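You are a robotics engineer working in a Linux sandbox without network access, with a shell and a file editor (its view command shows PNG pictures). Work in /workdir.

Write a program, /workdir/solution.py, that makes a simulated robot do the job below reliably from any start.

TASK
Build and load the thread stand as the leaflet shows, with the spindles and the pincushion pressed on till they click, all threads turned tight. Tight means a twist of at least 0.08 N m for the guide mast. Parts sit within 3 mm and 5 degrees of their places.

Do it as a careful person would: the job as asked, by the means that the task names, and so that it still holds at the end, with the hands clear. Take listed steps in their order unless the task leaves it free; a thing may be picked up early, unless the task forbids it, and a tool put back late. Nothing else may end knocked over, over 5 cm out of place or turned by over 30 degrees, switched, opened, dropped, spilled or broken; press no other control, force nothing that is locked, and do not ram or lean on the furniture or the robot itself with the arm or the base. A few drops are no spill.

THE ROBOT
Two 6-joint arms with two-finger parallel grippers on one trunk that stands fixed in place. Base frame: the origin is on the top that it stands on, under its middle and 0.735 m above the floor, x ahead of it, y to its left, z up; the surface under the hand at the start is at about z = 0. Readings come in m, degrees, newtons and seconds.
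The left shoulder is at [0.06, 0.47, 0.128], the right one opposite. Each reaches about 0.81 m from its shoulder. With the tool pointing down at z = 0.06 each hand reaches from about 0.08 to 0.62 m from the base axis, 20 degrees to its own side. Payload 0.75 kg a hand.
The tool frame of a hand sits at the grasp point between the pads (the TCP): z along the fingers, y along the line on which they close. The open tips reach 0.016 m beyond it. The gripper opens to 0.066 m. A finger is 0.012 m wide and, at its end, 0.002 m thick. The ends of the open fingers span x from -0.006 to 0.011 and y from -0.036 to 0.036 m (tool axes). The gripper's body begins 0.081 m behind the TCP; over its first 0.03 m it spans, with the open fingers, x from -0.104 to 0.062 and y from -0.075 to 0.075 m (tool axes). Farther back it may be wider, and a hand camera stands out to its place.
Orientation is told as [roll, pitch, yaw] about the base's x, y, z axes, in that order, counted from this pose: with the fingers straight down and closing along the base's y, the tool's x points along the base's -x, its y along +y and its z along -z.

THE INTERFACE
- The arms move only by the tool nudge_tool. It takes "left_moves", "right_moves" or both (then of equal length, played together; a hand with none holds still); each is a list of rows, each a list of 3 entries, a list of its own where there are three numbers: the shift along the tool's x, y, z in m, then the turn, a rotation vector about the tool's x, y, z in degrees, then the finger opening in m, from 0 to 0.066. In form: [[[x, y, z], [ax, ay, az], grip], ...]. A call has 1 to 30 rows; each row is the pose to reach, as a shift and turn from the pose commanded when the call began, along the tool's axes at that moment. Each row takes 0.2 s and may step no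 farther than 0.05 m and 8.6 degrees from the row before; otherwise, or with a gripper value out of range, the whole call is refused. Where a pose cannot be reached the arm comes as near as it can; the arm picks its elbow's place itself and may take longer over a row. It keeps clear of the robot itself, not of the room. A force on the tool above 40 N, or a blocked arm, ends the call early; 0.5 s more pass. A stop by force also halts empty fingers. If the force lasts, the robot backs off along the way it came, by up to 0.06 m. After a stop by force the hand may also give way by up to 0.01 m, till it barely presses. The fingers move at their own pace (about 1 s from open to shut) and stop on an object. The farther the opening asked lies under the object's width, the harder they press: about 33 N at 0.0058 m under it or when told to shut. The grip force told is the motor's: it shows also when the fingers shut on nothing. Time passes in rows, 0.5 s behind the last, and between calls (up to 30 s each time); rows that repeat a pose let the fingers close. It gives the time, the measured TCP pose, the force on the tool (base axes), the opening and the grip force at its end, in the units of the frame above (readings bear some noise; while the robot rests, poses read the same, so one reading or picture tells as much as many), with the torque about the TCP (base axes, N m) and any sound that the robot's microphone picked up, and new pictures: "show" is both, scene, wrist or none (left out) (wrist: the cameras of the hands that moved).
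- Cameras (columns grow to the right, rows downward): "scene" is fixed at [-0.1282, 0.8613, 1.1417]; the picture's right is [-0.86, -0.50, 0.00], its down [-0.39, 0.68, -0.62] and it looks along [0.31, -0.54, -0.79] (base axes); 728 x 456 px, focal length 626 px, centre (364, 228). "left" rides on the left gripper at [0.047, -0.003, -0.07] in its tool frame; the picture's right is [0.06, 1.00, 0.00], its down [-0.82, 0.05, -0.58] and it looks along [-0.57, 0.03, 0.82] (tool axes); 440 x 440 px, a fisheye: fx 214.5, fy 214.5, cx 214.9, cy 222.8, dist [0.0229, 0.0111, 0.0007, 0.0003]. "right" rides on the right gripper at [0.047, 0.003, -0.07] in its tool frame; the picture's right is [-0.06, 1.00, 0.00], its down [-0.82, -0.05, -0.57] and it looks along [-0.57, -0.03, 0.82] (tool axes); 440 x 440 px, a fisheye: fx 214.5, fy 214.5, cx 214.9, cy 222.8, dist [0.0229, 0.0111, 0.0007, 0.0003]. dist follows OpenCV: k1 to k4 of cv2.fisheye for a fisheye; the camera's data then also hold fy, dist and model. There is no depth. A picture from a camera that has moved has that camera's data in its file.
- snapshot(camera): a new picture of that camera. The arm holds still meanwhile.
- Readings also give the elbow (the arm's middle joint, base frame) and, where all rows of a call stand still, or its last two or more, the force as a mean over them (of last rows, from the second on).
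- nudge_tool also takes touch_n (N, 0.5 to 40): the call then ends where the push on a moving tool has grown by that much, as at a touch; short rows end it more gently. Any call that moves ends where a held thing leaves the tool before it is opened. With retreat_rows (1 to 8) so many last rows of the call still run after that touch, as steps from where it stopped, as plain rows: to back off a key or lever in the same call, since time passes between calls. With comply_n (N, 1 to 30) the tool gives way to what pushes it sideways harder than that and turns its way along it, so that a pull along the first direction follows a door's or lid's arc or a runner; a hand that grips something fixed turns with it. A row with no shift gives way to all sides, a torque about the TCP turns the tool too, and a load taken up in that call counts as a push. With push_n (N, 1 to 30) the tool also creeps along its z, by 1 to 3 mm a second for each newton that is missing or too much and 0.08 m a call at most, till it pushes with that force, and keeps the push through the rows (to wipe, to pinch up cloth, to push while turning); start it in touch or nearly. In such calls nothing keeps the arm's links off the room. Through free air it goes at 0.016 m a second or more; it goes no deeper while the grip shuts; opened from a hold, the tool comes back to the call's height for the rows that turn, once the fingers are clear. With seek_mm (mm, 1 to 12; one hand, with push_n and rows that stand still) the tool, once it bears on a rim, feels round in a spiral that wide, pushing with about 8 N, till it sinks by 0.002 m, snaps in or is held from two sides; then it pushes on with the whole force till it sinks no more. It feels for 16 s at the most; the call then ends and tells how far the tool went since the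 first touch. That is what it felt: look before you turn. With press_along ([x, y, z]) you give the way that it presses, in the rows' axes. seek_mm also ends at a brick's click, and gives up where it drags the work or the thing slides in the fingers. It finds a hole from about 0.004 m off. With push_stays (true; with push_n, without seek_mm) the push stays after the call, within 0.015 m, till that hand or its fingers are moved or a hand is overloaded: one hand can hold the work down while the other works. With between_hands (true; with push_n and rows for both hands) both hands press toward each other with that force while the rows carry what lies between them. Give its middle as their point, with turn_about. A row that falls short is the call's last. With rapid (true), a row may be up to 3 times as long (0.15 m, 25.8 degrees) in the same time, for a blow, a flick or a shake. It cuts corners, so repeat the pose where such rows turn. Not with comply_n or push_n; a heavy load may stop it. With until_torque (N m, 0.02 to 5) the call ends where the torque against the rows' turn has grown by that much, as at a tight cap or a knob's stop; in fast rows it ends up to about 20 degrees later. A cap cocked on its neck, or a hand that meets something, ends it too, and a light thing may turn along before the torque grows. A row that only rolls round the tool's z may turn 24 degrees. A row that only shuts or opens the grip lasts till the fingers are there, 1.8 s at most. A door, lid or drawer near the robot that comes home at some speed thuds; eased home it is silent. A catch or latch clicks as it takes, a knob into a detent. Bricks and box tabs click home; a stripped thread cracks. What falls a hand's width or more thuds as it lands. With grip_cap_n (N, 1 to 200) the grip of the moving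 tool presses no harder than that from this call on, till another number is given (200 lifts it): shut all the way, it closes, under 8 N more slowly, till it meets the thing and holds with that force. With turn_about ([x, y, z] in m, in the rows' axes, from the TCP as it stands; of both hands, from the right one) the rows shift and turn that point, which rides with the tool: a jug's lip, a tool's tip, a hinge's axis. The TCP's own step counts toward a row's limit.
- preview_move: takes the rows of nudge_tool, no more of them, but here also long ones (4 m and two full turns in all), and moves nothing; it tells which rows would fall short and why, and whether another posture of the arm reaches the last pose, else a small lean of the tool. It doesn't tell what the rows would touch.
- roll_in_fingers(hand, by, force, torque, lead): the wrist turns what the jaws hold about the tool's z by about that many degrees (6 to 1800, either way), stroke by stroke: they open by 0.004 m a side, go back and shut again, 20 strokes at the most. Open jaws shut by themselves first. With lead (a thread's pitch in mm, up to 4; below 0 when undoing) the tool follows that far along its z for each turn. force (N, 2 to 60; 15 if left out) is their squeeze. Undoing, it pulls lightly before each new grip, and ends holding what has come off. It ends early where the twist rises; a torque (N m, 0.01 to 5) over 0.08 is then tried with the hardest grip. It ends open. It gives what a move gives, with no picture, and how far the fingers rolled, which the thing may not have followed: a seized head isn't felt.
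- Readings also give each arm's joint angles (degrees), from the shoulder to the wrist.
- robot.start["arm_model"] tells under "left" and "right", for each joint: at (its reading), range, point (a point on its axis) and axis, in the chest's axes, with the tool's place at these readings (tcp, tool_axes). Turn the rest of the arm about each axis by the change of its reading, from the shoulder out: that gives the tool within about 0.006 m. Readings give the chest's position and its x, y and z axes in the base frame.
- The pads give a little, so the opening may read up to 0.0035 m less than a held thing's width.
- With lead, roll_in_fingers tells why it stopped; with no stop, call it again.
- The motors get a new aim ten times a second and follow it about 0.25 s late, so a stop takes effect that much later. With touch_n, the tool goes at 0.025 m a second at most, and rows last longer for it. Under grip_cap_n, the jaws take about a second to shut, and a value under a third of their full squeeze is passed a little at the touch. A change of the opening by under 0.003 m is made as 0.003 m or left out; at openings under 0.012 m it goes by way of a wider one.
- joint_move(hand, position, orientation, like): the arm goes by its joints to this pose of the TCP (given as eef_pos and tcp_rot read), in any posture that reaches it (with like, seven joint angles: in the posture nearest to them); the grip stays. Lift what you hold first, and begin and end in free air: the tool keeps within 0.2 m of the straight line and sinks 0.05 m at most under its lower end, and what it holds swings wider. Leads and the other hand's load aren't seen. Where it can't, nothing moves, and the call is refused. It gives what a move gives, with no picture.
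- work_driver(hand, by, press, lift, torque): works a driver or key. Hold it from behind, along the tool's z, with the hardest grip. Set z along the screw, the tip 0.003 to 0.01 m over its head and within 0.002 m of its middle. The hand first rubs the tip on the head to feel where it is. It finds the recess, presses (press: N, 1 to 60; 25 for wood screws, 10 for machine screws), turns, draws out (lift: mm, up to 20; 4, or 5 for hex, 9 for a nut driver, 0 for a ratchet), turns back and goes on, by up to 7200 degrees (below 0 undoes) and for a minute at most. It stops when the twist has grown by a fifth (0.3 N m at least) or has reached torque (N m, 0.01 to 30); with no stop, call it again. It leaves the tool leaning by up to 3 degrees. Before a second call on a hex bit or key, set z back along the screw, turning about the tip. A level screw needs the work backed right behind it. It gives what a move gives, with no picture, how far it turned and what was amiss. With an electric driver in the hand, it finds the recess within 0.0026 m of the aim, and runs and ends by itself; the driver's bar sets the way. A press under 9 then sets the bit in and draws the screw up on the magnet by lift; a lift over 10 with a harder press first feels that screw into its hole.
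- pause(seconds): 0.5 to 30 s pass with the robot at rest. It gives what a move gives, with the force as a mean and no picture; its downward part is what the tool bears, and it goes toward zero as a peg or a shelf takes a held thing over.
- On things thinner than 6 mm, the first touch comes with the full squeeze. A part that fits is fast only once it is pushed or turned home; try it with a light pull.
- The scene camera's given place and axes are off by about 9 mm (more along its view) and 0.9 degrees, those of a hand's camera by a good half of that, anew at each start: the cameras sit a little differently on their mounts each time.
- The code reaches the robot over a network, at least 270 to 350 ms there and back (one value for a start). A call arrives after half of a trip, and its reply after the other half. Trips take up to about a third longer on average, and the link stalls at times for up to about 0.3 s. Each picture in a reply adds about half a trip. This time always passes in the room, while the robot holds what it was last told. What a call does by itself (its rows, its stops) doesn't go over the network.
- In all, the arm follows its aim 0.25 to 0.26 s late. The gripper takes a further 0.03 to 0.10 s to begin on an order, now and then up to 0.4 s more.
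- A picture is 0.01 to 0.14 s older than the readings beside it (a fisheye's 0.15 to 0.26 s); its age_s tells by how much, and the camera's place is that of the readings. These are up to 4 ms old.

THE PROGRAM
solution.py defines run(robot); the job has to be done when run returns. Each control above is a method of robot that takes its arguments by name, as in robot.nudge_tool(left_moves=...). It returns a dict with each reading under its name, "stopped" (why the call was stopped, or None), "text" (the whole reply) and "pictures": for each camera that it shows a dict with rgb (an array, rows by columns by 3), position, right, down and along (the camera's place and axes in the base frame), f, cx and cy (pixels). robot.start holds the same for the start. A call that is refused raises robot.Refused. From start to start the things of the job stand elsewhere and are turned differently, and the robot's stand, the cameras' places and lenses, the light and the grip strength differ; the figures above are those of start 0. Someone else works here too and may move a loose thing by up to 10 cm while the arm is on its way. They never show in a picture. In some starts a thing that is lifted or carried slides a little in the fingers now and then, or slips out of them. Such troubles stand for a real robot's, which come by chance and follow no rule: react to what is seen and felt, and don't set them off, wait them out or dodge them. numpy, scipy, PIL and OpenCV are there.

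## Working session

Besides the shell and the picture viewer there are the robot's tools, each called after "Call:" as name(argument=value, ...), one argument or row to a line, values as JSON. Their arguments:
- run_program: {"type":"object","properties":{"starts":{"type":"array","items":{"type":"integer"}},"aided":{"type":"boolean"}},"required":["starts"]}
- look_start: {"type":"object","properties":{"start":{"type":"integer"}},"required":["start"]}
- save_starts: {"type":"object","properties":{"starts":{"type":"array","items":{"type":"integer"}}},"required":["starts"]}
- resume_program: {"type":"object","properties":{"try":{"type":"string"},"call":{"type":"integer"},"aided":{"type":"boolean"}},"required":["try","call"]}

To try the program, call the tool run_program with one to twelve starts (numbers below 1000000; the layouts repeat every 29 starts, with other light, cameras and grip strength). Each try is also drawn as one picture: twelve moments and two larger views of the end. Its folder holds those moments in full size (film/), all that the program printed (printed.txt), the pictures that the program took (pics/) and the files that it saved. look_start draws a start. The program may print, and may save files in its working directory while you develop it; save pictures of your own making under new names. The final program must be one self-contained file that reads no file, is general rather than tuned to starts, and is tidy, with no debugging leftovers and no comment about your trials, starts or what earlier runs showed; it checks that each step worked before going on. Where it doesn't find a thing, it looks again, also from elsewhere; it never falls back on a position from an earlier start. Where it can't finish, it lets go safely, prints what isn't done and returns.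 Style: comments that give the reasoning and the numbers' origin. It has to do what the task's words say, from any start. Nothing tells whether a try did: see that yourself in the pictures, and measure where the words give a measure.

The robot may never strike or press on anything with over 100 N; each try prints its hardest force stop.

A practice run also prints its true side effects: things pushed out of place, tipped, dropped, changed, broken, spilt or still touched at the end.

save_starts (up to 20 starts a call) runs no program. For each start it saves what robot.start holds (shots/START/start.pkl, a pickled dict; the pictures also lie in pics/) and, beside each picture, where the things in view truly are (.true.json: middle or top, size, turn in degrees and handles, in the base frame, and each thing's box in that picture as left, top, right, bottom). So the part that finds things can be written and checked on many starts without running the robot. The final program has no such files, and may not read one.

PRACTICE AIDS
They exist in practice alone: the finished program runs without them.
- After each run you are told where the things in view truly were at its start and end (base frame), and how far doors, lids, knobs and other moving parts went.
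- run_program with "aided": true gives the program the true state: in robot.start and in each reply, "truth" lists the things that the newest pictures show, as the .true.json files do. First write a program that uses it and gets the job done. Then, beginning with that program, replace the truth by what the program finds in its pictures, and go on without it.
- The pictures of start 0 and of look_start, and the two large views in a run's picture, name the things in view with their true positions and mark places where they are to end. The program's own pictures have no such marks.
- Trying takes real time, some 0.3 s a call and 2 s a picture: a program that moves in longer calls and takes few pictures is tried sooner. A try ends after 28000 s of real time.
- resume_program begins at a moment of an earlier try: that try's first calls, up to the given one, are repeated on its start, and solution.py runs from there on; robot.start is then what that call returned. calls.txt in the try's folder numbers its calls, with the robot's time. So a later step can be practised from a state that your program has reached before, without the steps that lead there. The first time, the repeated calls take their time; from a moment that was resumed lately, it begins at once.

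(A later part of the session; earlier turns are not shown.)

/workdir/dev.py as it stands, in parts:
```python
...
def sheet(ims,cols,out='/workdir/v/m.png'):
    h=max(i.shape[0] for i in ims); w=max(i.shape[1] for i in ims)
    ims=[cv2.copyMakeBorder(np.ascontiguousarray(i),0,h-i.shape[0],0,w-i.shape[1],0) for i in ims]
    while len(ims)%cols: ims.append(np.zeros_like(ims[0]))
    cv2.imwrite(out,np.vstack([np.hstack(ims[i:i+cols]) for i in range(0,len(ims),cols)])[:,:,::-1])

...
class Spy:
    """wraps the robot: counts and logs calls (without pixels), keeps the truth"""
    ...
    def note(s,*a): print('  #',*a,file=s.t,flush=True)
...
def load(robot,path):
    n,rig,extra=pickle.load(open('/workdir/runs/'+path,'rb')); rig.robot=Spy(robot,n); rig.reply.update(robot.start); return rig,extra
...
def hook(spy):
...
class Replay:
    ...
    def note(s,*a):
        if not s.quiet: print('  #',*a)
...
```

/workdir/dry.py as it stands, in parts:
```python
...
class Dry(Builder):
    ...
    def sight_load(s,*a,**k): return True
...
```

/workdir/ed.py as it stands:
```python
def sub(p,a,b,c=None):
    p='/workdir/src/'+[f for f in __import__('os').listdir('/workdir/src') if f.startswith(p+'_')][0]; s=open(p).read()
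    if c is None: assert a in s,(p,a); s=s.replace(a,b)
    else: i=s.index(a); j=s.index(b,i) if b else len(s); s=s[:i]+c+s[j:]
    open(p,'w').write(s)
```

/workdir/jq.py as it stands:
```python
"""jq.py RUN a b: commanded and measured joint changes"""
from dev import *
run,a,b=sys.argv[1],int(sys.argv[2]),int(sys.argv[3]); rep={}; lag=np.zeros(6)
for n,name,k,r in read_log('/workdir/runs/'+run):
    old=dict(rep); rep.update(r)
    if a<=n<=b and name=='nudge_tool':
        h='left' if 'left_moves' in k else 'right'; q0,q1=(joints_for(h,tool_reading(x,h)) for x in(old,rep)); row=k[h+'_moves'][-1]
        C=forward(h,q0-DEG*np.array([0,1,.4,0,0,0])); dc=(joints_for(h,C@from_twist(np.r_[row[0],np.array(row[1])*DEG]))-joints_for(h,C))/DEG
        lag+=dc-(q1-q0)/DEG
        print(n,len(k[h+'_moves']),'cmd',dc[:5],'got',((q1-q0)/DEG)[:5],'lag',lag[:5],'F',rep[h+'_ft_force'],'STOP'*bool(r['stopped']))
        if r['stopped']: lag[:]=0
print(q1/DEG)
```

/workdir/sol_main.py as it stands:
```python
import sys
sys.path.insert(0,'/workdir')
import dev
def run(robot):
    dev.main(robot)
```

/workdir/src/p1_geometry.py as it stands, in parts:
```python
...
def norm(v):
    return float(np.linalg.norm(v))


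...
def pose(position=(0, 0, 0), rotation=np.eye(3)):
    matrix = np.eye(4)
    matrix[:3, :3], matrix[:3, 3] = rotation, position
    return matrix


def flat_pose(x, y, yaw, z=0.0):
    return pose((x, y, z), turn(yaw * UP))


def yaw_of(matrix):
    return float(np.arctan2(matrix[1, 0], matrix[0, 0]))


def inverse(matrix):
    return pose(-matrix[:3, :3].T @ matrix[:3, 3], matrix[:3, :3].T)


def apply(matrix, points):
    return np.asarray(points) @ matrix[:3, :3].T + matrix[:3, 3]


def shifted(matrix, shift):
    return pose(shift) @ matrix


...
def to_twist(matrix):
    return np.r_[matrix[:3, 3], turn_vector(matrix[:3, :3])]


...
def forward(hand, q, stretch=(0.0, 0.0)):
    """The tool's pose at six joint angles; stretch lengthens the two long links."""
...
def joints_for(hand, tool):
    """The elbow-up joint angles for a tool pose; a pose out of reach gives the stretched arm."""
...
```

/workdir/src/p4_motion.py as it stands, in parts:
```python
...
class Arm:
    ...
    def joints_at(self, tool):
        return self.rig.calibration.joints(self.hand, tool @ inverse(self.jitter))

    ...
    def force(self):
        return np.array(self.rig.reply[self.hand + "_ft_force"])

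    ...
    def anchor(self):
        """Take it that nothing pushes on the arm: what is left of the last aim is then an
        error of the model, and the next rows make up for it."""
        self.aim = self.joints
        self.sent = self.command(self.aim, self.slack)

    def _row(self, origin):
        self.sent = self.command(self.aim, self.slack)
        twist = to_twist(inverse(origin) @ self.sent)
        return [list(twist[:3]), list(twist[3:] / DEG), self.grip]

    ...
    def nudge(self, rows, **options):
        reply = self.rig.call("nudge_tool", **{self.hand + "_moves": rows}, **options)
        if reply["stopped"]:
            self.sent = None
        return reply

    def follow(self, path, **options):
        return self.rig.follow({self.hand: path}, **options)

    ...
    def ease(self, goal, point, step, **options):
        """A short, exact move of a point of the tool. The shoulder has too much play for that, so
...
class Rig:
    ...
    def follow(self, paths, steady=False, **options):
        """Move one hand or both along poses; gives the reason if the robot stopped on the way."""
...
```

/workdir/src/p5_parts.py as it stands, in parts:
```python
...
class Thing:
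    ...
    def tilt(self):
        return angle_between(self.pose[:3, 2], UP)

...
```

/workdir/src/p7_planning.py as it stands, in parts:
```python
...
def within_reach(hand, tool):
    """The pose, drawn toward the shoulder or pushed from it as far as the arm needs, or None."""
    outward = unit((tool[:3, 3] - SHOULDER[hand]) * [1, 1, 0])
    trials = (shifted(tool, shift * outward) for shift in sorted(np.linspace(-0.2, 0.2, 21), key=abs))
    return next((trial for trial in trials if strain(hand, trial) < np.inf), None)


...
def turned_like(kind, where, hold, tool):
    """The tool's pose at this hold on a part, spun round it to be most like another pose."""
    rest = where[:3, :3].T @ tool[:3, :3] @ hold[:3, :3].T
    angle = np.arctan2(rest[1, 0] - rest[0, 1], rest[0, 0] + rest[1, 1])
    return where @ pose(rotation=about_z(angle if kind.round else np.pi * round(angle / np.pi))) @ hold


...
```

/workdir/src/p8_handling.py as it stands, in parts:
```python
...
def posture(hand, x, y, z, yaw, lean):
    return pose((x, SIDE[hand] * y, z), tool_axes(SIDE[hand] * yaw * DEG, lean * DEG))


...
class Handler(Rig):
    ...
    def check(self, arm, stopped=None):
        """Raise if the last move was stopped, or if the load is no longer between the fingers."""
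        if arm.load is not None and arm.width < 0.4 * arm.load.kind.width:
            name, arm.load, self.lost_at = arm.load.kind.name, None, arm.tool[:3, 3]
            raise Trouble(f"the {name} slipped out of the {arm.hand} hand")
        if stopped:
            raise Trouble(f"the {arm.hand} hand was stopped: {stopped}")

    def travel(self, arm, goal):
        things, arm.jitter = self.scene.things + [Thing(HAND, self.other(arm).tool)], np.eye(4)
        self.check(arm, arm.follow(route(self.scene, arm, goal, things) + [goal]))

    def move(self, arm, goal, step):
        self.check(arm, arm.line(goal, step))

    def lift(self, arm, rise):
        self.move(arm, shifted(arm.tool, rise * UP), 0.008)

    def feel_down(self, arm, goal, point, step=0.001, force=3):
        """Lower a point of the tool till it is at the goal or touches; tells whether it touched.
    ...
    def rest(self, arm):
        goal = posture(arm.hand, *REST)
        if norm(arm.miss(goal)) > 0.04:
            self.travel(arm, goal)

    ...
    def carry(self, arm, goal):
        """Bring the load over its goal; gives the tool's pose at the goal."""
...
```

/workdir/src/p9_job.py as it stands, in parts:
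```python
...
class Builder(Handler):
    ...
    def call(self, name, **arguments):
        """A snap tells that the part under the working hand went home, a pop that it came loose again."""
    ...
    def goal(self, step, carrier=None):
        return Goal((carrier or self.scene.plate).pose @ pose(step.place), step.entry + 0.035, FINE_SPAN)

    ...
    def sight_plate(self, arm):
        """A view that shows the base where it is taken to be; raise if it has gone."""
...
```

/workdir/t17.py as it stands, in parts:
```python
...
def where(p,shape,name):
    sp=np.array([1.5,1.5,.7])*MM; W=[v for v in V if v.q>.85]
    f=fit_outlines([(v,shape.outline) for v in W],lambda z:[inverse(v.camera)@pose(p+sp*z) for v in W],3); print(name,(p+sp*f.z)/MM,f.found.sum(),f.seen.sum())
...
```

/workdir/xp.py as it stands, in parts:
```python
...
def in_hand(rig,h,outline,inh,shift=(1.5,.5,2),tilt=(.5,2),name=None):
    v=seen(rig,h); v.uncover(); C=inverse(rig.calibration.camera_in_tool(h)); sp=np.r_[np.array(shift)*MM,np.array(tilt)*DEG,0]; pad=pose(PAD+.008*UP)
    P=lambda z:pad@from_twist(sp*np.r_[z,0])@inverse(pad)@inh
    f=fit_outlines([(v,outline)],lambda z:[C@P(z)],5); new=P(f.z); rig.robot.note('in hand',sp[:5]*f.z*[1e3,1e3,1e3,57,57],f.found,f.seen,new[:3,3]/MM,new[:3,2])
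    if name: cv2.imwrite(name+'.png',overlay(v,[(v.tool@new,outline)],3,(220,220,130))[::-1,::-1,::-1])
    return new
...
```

```bash
cd /workdir && cat > solution.py <<'EOF'
import sys
sys.path.insert(0,'/workdir')
from dev import *
def run(robot):
    b=Builder(Spy(robot)); out={}; h='left'; arm=b.arms[h]
    b.move(b.arms['right'],posture('right',.33,.3,.2,0,0),.03); b.move(arm,posture('left',.31,.08,.15,-48,0),.03)
    S={'C':arm.sent}; q0=joints_for(h,S['C']); C0=S['C']
    def go(tag,*poses):
        rows=[[list(t[:3]),list(t[3:]/DEG),.066] for t in (to_twist(inverse(S['C'])@p) for p in poses)]; S['C']=poses[-1]
        b.call('nudge_tool',left_moves=rows); out.setdefault(tag,[]).append((joints_for(h,poses[-1])-q0,arm.joints-q0))
    ramp=np.r_[np.arange(1,25),np.arange(23,-1,-1)]
    for j in (0,2,4):
        for k in ramp: go(f'j{j}',forward(h,q0+np.eye(6)[j]*k*.07*DEG))
    for k in ramp: go('z',shifted(C0,-k*.0004*UP))
    for k in range(6):
        go('up',shifted(C0,.005*UP),shifted(C0,.01*UP)); go('ab',shifted(C0,.005*UP),C0)
    for k in range(20):
        e=np.array([1,0,0,0,0,0])*k*.05*DEG
        go('wind',forward(h,q0+e-DEG*np.array([1.5,2.5,1.5,1.5,-1.5,1.5])),forward(h,q0+e-DEG*np.array([1.5,2.5,1.5,1.5,-1.5,1.5])),forward(h,q0+e),forward(h,q0+e))
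    pickle.dump(out,open('steps.pkl','wb'))
EOF
```

```text
(no output)
```

Call:
run_program(
  starts=[4],
  aided=true,
)

```text
start 4: the program ran to its end; ended at 260 s after 226 calls; force stops 0; side effects: none; picture: runs/028_start4/film.png
truly, at the start (base frame, m): thread stand base middle [0.38, 0.05, 0.024], turned -90.0 degrees; cone holder middle [0.388, 0.336, 0.024], turned -87.0 degrees; quilting thread cone middle [0.446, -0.465, 0.033], turned 110.0 degrees; large metal bobbin middle [0.347, -0.378, 0.015], turned 7.0 degrees; cone holder middle [0.436, 0.492, 0.02], turned -64.0 degrees; quilting thread cone middle [0.494, -0.021, 0.042], turned -147.0 degrees; large metal bobbin middle [0.321, -0.111, 0.015], turned -1.0 degrees; cone holder middle [0.368, 0.234, 0.024], turned -155.0 degrees; quilting thread cone middle [0.432, -0.34, 0.042], turned 3.0 degrees; large metal bobbin middle [0.348, -0.218, 0.015], turned -172.0 degrees; thread guide bar middle [0.224, 0.317, 0.014], turned -137.0 degrees; steel spindle middle [0.47, 0.375, 0.058], turned 90.0 degrees; steel spindle middle [0.47, 0.33, 0.058], turned 90.0 degrees; steel spindle middle [0.47, 0.285, 0.058], turned 90.0 degrees; guide mast middle [0.47, 0.42, 0.088], turned 90.0 degrees; guide mast middle [0.47, 0.24, 0.088], turned 90.0 degrees
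truly, at the end (base frame, m): thread stand base middle [0.38, 0.05, 0.024], turned -90.0 degrees; cone holder middle [0.388, 0.336, 0.024], turned -87.0 degrees; quilting thread cone middle [0.446, -0.465, 0.033], turned 110.0 degrees; large metal bobbin middle [0.347, -0.378, 0.015], turned 7.0 degrees; cone holder middle [0.436, 0.492, 0.02], turned -64.0 degrees; quilting thread cone middle [0.494, -0.021, 0.042], turned -147.0 degrees; large metal bobbin middle [0.321, -0.111, 0.015], turned -1.0 degrees; cone holder middle [0.368, 0.234, 0.024], turned -155.0 degrees; quilting thread cone middle [0.432, -0.34, 0.042], turned 3.0 degrees; large metal bobbin middle [0.348, -0.218, 0.015], turned -172.0 degrees; thread guide bar middle [0.224, 0.317, 0.014], turned -137.0 degrees; steel spindle middle [0.47, 0.375, 0.058], turned 90.0 degrees; steel spindle middle [0.47, 0.33, 0.058], turned 90.0 degrees; steel spindle middle [0.47, 0.285, 0.058], turned 90.0 degrees; guide mast middle [0.47, 0.42, 0.088], turned 90.0 degrees; guide mast middle [0.47, 0.24, 0.088], turned 90.0 degrees
```

```bash
cd /workdir && cp sol_main.py solution.py && cat > t68.py <<'EOF'
from dev import *
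O=pickle.load(open(sys.argv[1],'rb')); ims=[]
cols=[(255,0,0),(0,170,0),(0,0,255),(200,140,0),(200,0,200),(0,170,170)]
for tag,R in O.items():
    if tag=='up': continue
    c,g=np.array(R).transpose(1,0,2)/DEG; g=g-(g[0]-c[0]) ; im=np.full((400,540,3),255,np.uint8); Y=max(abs(c).max(),.5)*1.15
    P=lambda i,y:(int(5+i*530/len(c)),int(200-y/Y*195))
    for j in range(6):
        for i in range(len(c)): cv2.circle(im,P(i,g[i,j]),2,cols[j],-1)
        cv2.polylines(im,[np.array([P(i,c[i,j]) for i in range(len(c))])],False,cols[j])
    cv2.putText(im,f'{tag} +-{Y:.1f}',(2,12),0,.45,(0,0,0)); ims.append(im)
sheet(ims,3)
EOF
python3 t68.py runs/028_start4/steps.pkl
```

```text
(no output)
```

View /workdir/v/m.png

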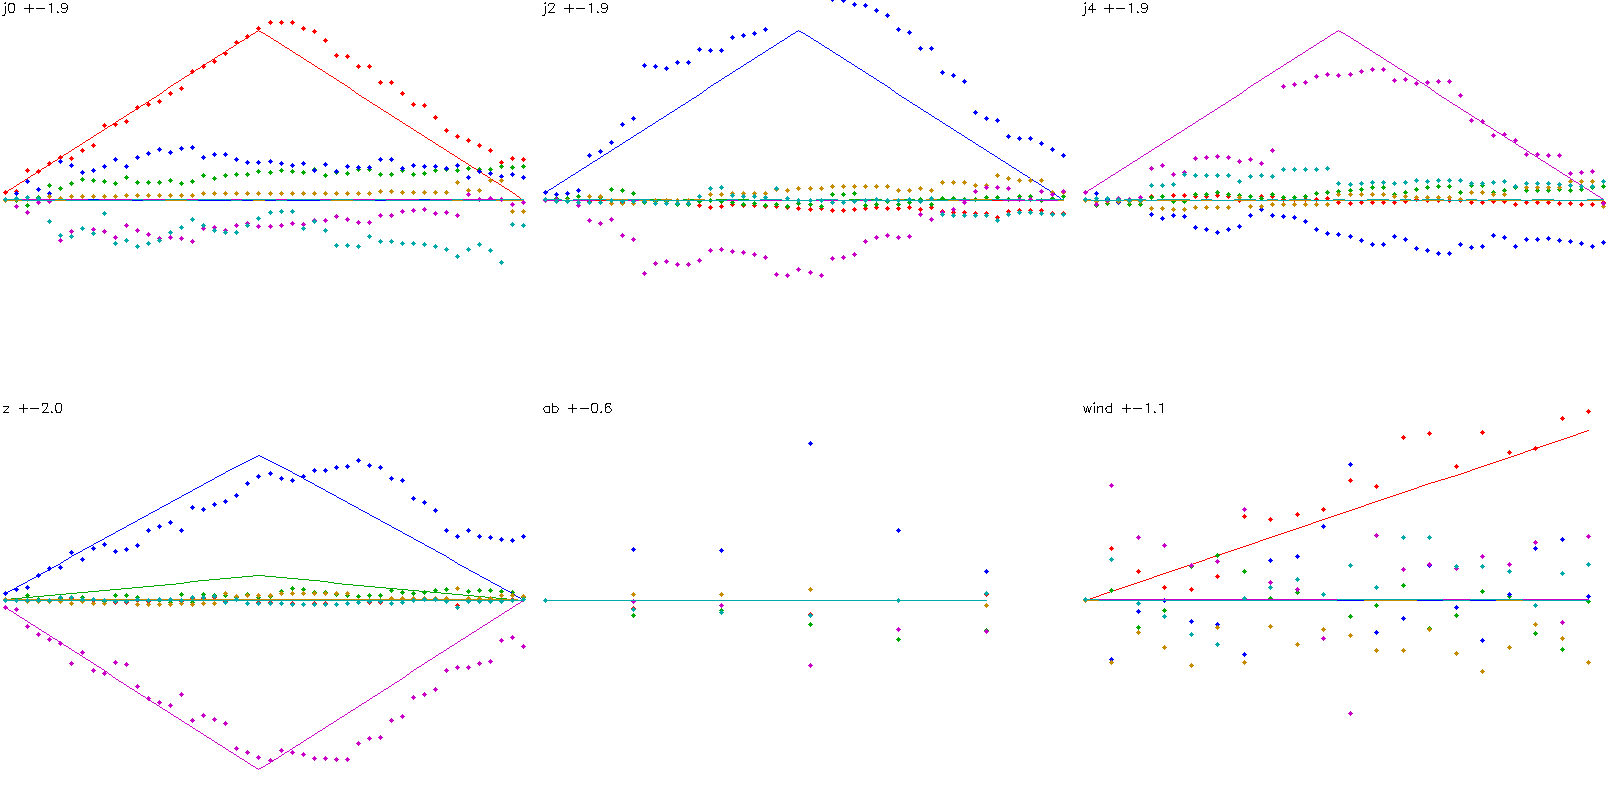

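```bash
cd /workdir && cat > t69.py <<'EOF'
from dev import *
D=[]
for s,h in((4,'left'),(4,'right'),(3,'left'),(3,'right')):
    O=pickle.load(open(f'/workdir/runs/027_start{s}/steps.pkl','rb')); n=np.array([o[0] for o in O]); cmd,got=(np.array([o[1][h][k] for o in O]) for k in(0,1))
    lag=(cmd-got)/DEG; dc=np.diff(cmd,axis=0,prepend=cmd[:1])
    for i in range(2,len(n)):
        t=to_twist(inverse(forward(h,cmd[i-1]))@forward(h,cmd[i]))
        D.append((n[i],norm(t[:3])*1e3,norm(t[3:])/DEG,*np.where(dc[i]*dc[i-1]>=0,lag[i]-lag[i-1],np.nan)))
D=np.array(D)
for n in (0,1,2,4):
    for lo,hi in((0,4),(4,8),(8,14),(14,50)):
        m=(D[:,0]==n)&(D[:,1]>=lo)&(D[:,1]<hi)
        if m.sum()>5: print(n,lo,hi,m.sum(),np.sqrt(np.nanmean(D[m,3:]**2,0)))
O=pickle.load(open('runs/028_start4/steps.pkl','rb')); q0=joints_for('left',posture('left',.31,.08,.15,-48,0))
for tag in ('j0','j2','j4','z','wind','ab'):
    c,g=np.array(O[tag]).transpose(1,0,2); E=np.array([to_twist(inverse(forward('left',q0+a))@forward('left',q0+b)) for a,b in zip(c,g)])*[1e3,1e3,1e3,57,57,57]
    print(tag,'sd',E.std(0),'step sd',np.diff(E,axis=0).std(0))
    if tag=='j2': print((E-E[0])[:22].T.round(1))
EOF
python3 t69.py
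```

```text
0 0 4 104 [0.04 0.08 0.11 0.08 0.08 0.09]
1 0 4 84 [0.12 0.25 0.17 0.17 0.28 0.24]
1 4 8 126 [0.15 0.43 0.25 0.22 0.23 0.26]
1 8 14 186 [0.17 0.42 0.28 0.21 0.25 0.24]
1 14 50 116 [0.17 0.58 0.36 0.2  0.19 0.23]
2 0 4 38 [0.14 0.17 0.18 0.21 0.18 0.19]
2 4 8 76 [0.13 0.35 0.34 0.22 0.24 0.28]
2 8 14 90 [0.12 0.7  0.31 0.2  0.26 0.24]
2 14 50 56 [0.14 0.53 0.38 0.21 0.24 0.26]
4 0 4 30 [0.14 0.24 0.21 0.16 0.18 0.22]
4 4 8 64 [0.15 0.38 0.25 0.17 0.29 0.21]
4 8 14 98 [0.14 0.32 0.29 0.18 0.27 0.22]
4 14 50 68 [0.15 0.52 0.35 0.18 0.24 0.18]
j0 sd [0.44 1.26 1.06 0.05 0.15 0.24] step sd [0.16 0.46 0.27 0.05 0.04 0.09]
j2 sd [1.07 0.29 1.04 0.05 0.3  0.06] step sd [0.33 0.12 0.55 0.03 0.08 0.04]
[[ 0.  -0.4 -0.7 -1.  -0.4 -0.6 -0.4 -0.5 -0.7  0.1  0.1 -0.2 -0.4 -0.7 -0.4 -0.4 -0.6 -0.4 -0.6 -0.9 -1.1 -0.5]
 [ 0.   0.  -0.   0.  -0.  -0.   0.1  0.2  0.2  0.3  0.3  0.3  0.2  0.2  0.3  0.4  0.3  0.1  0.1  0.1  0.1  0.1]
 [ 0.  -0.4 -0.6 -0.7  0.7  0.5  1.2  1.6  1.4  3.   2.7  2.2  1.9  1.6  2.1  1.8  1.3  1.5  1.2  0.9  0.6  2.2]
 [ 0.   0.   0.   0.   0.   0.1 -0.  -0.  -0.   0.   0.   0.   0.   0.   0.1  0.1  0.1  0.1  0.1  0.1  0.1  0.1]
 [ 0.  -0.1 -0.1 -0.2 -0.1 -0.1 -0.  -0.1 -0.2 -0.1 -0.1 -0.2 -0.2 -0.3 -0.2 -0.1 -0.2 -0.2 -0.2 -0.3 -0.4 -0.2]
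 [ 0.  -0.  -0.  -0.   0.   0.   0.   0.   0.   0.   0.   0.   0.   0.  -0.1 -0.2 -0.2 -0.1 -0.1 -0.1 -0.1 -0.2]]
j4 sd [0.82 0.17 0.45 0.07 0.22 0.08] step sd [0.4  0.15 0.14 0.05 0.11 0.03]
z sd [0.54 0.13 2.   0.04 0.17 0.  ] step sd [0.24 0.09 0.32 0.03 0.08 0.  ]
wind sd [0.63 0.92 1.22 0.1  0.13 0.07] step sd [0.81 1.   1.35 0.15 0.2  0.08]
ab sd [0.41 0.18 0.67 0.   0.1  0.  ] step sd [0.56 0.21 0.98 0.   0.12 0.  ]
```

```bash
cd /workdir
cat > e5.py <<'EOF'
from ed import sub
sub('p4','PLAY = DEG * np.array([0.07, 0.75, 0.24, 0.05, 0.14, 0.03])','PLAY = DEG * np.array([0.09, 0.68, 0.22, 0.04, 0.06, 0.02])')
sub('p4','    def ease(self','    def miss(self','''    def fine_turns(self, tool, point, shift, spin=0.0):
        """The turns of the last four joints that shift a point of the tool and spin it about the
        vertical. The first two have too much play for fine moves; the price is a slight tilt."""
        joints = self.joints_at(tool)
        here, *near = (forward(self.hand, joints + 1e-4 * e) for e in [np.zeros(6), *np.eye(6)[2:]])
        effects = [np.r_[apply(there, point) - apply(here, point), yaw_of(there @ inverse(here))] for there in near]
        return np.r_[0, 0, 1e-4 * np.linalg.solve(np.transpose(effects), np.r_[shift, spin])]

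    def poised(self, tool, point, height):
        """The pose from which creeping down by this height ends in the given one."""
        joints = self.joints_at(tool) + self.fine_turns(tool, point, height * UP)
        return self.rig.calibration.tool(self.hand, joints) @ self.jitter

    def creep(self, point, shift, spin=0.0):
        """A step of a millimetre or so. Any longer move ends about a millimetre off, at random."""
        if self.sent is None:
            self.anchor()
        turns = self.fine_turns(self.tool, point, shift, spin)
        self.aim, self.slack = self.aim + turns, np.clip(self.slack + 4 * turns, -PLAY, PLAY) * [0, 0, 1, 1, 1, 1]
        return self.nudge([self._row(self.sent)])["stopped"]

''')
sub('p4','''    def rows(self, path, steady=False):
        """A row for each pose, with the friction's play taken up; if steady, not the shoulder's."""''','''    def rows(self, path):
        """A row for each pose, with the friction's play taken up."""''')
sub('p4','''            change[1] *= not steady
''','')
sub('p4','def follow(self, paths, steady=False, **options):','def follow(self, paths, **options):')
sub('p4','rows(path[first:first + MAX_ROWS], steady)','rows(path[first:first + MAX_ROWS])')
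sub('p8','    def feel_down(self','    def rest(self','''    def creep_down(self, arm, goal, point, depth, spin=False):
        """Creep till a point of the tool is right over where it is at the goal, and then down through
        there to this depth. Tells whether it got so deep, and how far off it passed or met something."""
        behind, forces, passed = 0.0, [], None
        for count in range(45):
            miss, turned = arm.miss(goal, point), spin * yaw_of(goal @ inverse(arm.tool))
            off = norm(miss[:2]) + 0.11 * abs(turned)
            if miss[2] > depth or behind > 0.0028 or behind > 0.001 and arm.force[2] > np.median(forces) + 2.5:
                break
            if passed is None and (miss[2] > -0.0022 and off < 0.0003 + 0.00001 * count or behind > 0.001):
                passed = count
            sink = 0.0008 if passed is not None else np.clip(-miss[2] - 0.0016, -0.0008, 0.0013)
            free = passed is None or miss[2] < -0.0008
            if free or passed == count:
                error = np.r_[-miss[:2], -turned]
            forces.append(arm.force[2])
            self.check(arm, arm.creep(point, np.r_[free * 0.7 * np.clip(miss[:2], -0.002, 0.002), -sink], free * 0.7 * turned))
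            behind = max(0.0, behind + sink - (arm.miss(goal, point)[2] - miss[2])) * (miss[2] > -0.003)
            if DEBUG: DEBUG("learn", "creep", arm.miss(goal, point) / MM, "behind %.1f" % (behind / MM), passed, arm.force)
        return miss[2] > depth, error

''')
EOF
python3 e5.py && cat > solution.py <<'EOF'
import sys
sys.path.insert(0,'/workdir')
import dev
from dev import *
def run(robot):
    b,_=load(robot,'026_start4/cp_trouble1_409.pkl'); dev.DEBUG=hook(b.robot); arm=b.arms['left']; load_=arm.load; step=STEPS[1]; plate=b.scene.plate
    tool=arm.tool; b.lift(arm,.03)
    for xy in ((.16,.16),(.2,.1),(.15,.3)):
        b.travel(arm,within_reach('left',pose((*xy,.19),tool[:3,:3]))); b.sight_load(arm,b.see(arm)); b.note('foot',load_.in_hand[:3,3]/MM)
    tool=b.carry(arm,b.goal(step)); foot=load_.in_hand[:3,3]
    aims=sorted((np.array([i+j%2/2,j*.866])*.0008 for i in range(-4,5) for j in range(-4,5)),key=norm)[:37]
    def aimed(aim,h): return turned_like(MAST,b.goal(step).where@flat_pose(*aim,0,h),inverse(load_.in_hand),tool)
    for aim in aims:
        b.move(arm,aimed(aim,step.entry+.014),.005); n0=b.robot.n
        b.move(arm,arm.poised(aimed(aim,step.entry),foot,.005),.004); v=b.sight_plate(arm)
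        keep=load_.in_hand,load_.doubt; b.sight_load(arm,v,True); f=load_.in_hand[:3,3]; load_.in_hand,load_.doubt=keep
        ok,err=b.creep_down(arm,aimed(aim,step.entry),foot,.0035); w=inverse(b.goal(step).where)@arm.tool@load_.in_hand
        b.note('grid',aim/MM,'passed',(aim+plate.pose[:2,:2].T@err[:2])/MM,'end',w[:2,3]/MM,'sunk %.1f'%((step.entry-w[2,3])/MM),ok,b.robot.n-n0,'F %.1f'%arm.force[2],'foot',(f-foot)/MM)
        b.lift(arm,.02)
EOF
```

```text
(no output)
```

Call:
resume_program(
  try="026_start4",
  call=409,
  aided=true,
)

```text
start 4: the program crashed; ended at 1213 s after 355 calls; force stops 0; side effects: cones mast1 is still touched; picture: runs/029_start4/film.png
truly, at the start (base frame, m): thread stand base middle [0.38, 0.05, 0.024], turned -90.0 degrees; cone holder middle [0.388, 0.336, 0.024], turned -87.0 degrees; quilting thread cone middle [0.446, -0.465, 0.033], turned 110.0 degrees; large metal bobbin middle [0.347, -0.378, 0.015], turned 7.0 degrees; cone holder middle [0.436, 0.492, 0.02], turned -64.0 degrees; quilting thread cone middle [0.494, -0.021, 0.042], turned -147.0 degrees; large metal bobbin middle [0.321, -0.111, 0.015], turned -1.0 degrees; cone holder middle [0.368, 0.234, 0.024], turned -155.0 degrees; quilting thread cone middle [0.432, -0.34, 0.042], turned 3.0 degrees; large metal bobbin middle [0.348, -0.218, 0.015], turned -172.0 degrees; thread guide bar middle [0.224, 0.317, 0.014], turned -137.0 degrees; steel spindle middle [0.47, 0.375, 0.058], turned 90.0 degrees; steel spindle middle [0.47, 0.33, 0.058], turned 90.0 degrees; steel spindle middle [0.47, 0.285, 0.058], turned 90.0 degrees; guide mast middle [0.47, 0.42, 0.088], turned 90.0 degrees; guide mast middle [0.47, 0.24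, 0.088], turned 90.0 degrees
truly, at the end (base frame, m): thread stand base middle [0.292, 0.154, 0.03], turned -109.0 degrees; cone holder middle [0.388, 0.336, 0.024], turned -87.0 degrees; quilting thread cone middle [0.446, -0.465, 0.033], turned 110.0 degrees; large metal bobbin middle [0.347, -0.378, 0.015], turned 6.0 degrees; cone holder middle [0.436, 0.493, 0.02], turned -65.0 degrees; quilting thread cone middle [0.494, -0.021, 0.042], turned -147.0 degrees; large metal bobbin middle [0.321, -0.111, 0.015], turned -1.0 degrees; cone holder middle [0.369, 0.444, 0.024], turned -120.0 degrees; quilting thread cone middle [0.432, -0.34, 0.042], turned 3.0 degrees; large metal bobbin middle [0.348, -0.218, 0.015], turned -173.0 degrees; thread guide bar middle [0.224, 0.317, 0.014], turned -137.0 degrees; steel spindle middle [0.469, 0.375, 0.058], turned 90.0 degrees; steel spindle middle [0.469, 0.33, 0.058], turned 90.0 degrees; steel spindle middle [0.469, 0.285, 0.058], turned 90.0 degrees; guide mast middle [0.372, 0.246, 0.1], turned 66.0 degrees; guide mast middle [0.301, 0.038, 0.112], turned 49.0 degrees
Traceback (most recent call last):
  File "solution.py", line 15, in run
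    b.move(arm,arm.poised(aimed(aim,step.entry),foot,.005),.004); v=b.sight_plate(arm)
                                                                    ~~~~~~~~~~~~~^^^^^
  File "/workdir/src/p9_job.py", line 53, in sight_plate
    raise Trouble("the base is no longer where it was")
dev.Trouble: the base is no longer where it was
```

```bash
cd /workdir; ls; wc -l src/*.py
```

```text
V.pkl
__pycache__
bak
cal.pkl
dev.py
dry.py
dryall.sh
e1.py
e2.py
e3.py
e4.py
e5.py
ed.py
found.pkl
geo.py
inhand025.pkl
jq.py
mont.py
parts025.pkl
pics
pk.py
runs
shots
sol_main.py
solution.py
src
start0
surv.pkl
t1.py
t10.py
t11.py
t12.py
t13.py
t14.py
t15.py
t16.py
t17.py
t18.py
t19.py
t2.py
t20.py
t21.py
t22.py
t23.py
t24.py
t25.py
t26.py
t27.py
t28.py
t29.py
t3.py
t30.py
t31.py
t32.py
t4.py
t40.py
t41.py
t42.py
t43.py
t44.py
t45.py
t46.py
t47.py
t48.py
t5.py
t50.py
t51.py
t52.py
t53.py
t54.py
t55.py
t56.py
t57.py
t58.py
t59.py
t6.py
t60.py
t61.py
t62.py
t63.py
t64.py
t65.py
t66.py
t67.py
t68.py
t69.py
t7.py
t8.py
t9.py
tools_sum.py
tr.sh
v
vis.py
xp.py
   154 src/p1_geometry.py
   253 src/p2_edges.py
    52 src/p2b_shapes.py
   149 src/p3_calibration.py
   180 src/p4_motion.py
   129 src/p5_parts.py
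   280 src/p6_finding.py
   368 src/p7_planning.py
   357 src/p8_handling.py
   347 src/p9_job.py
  2269 total
```

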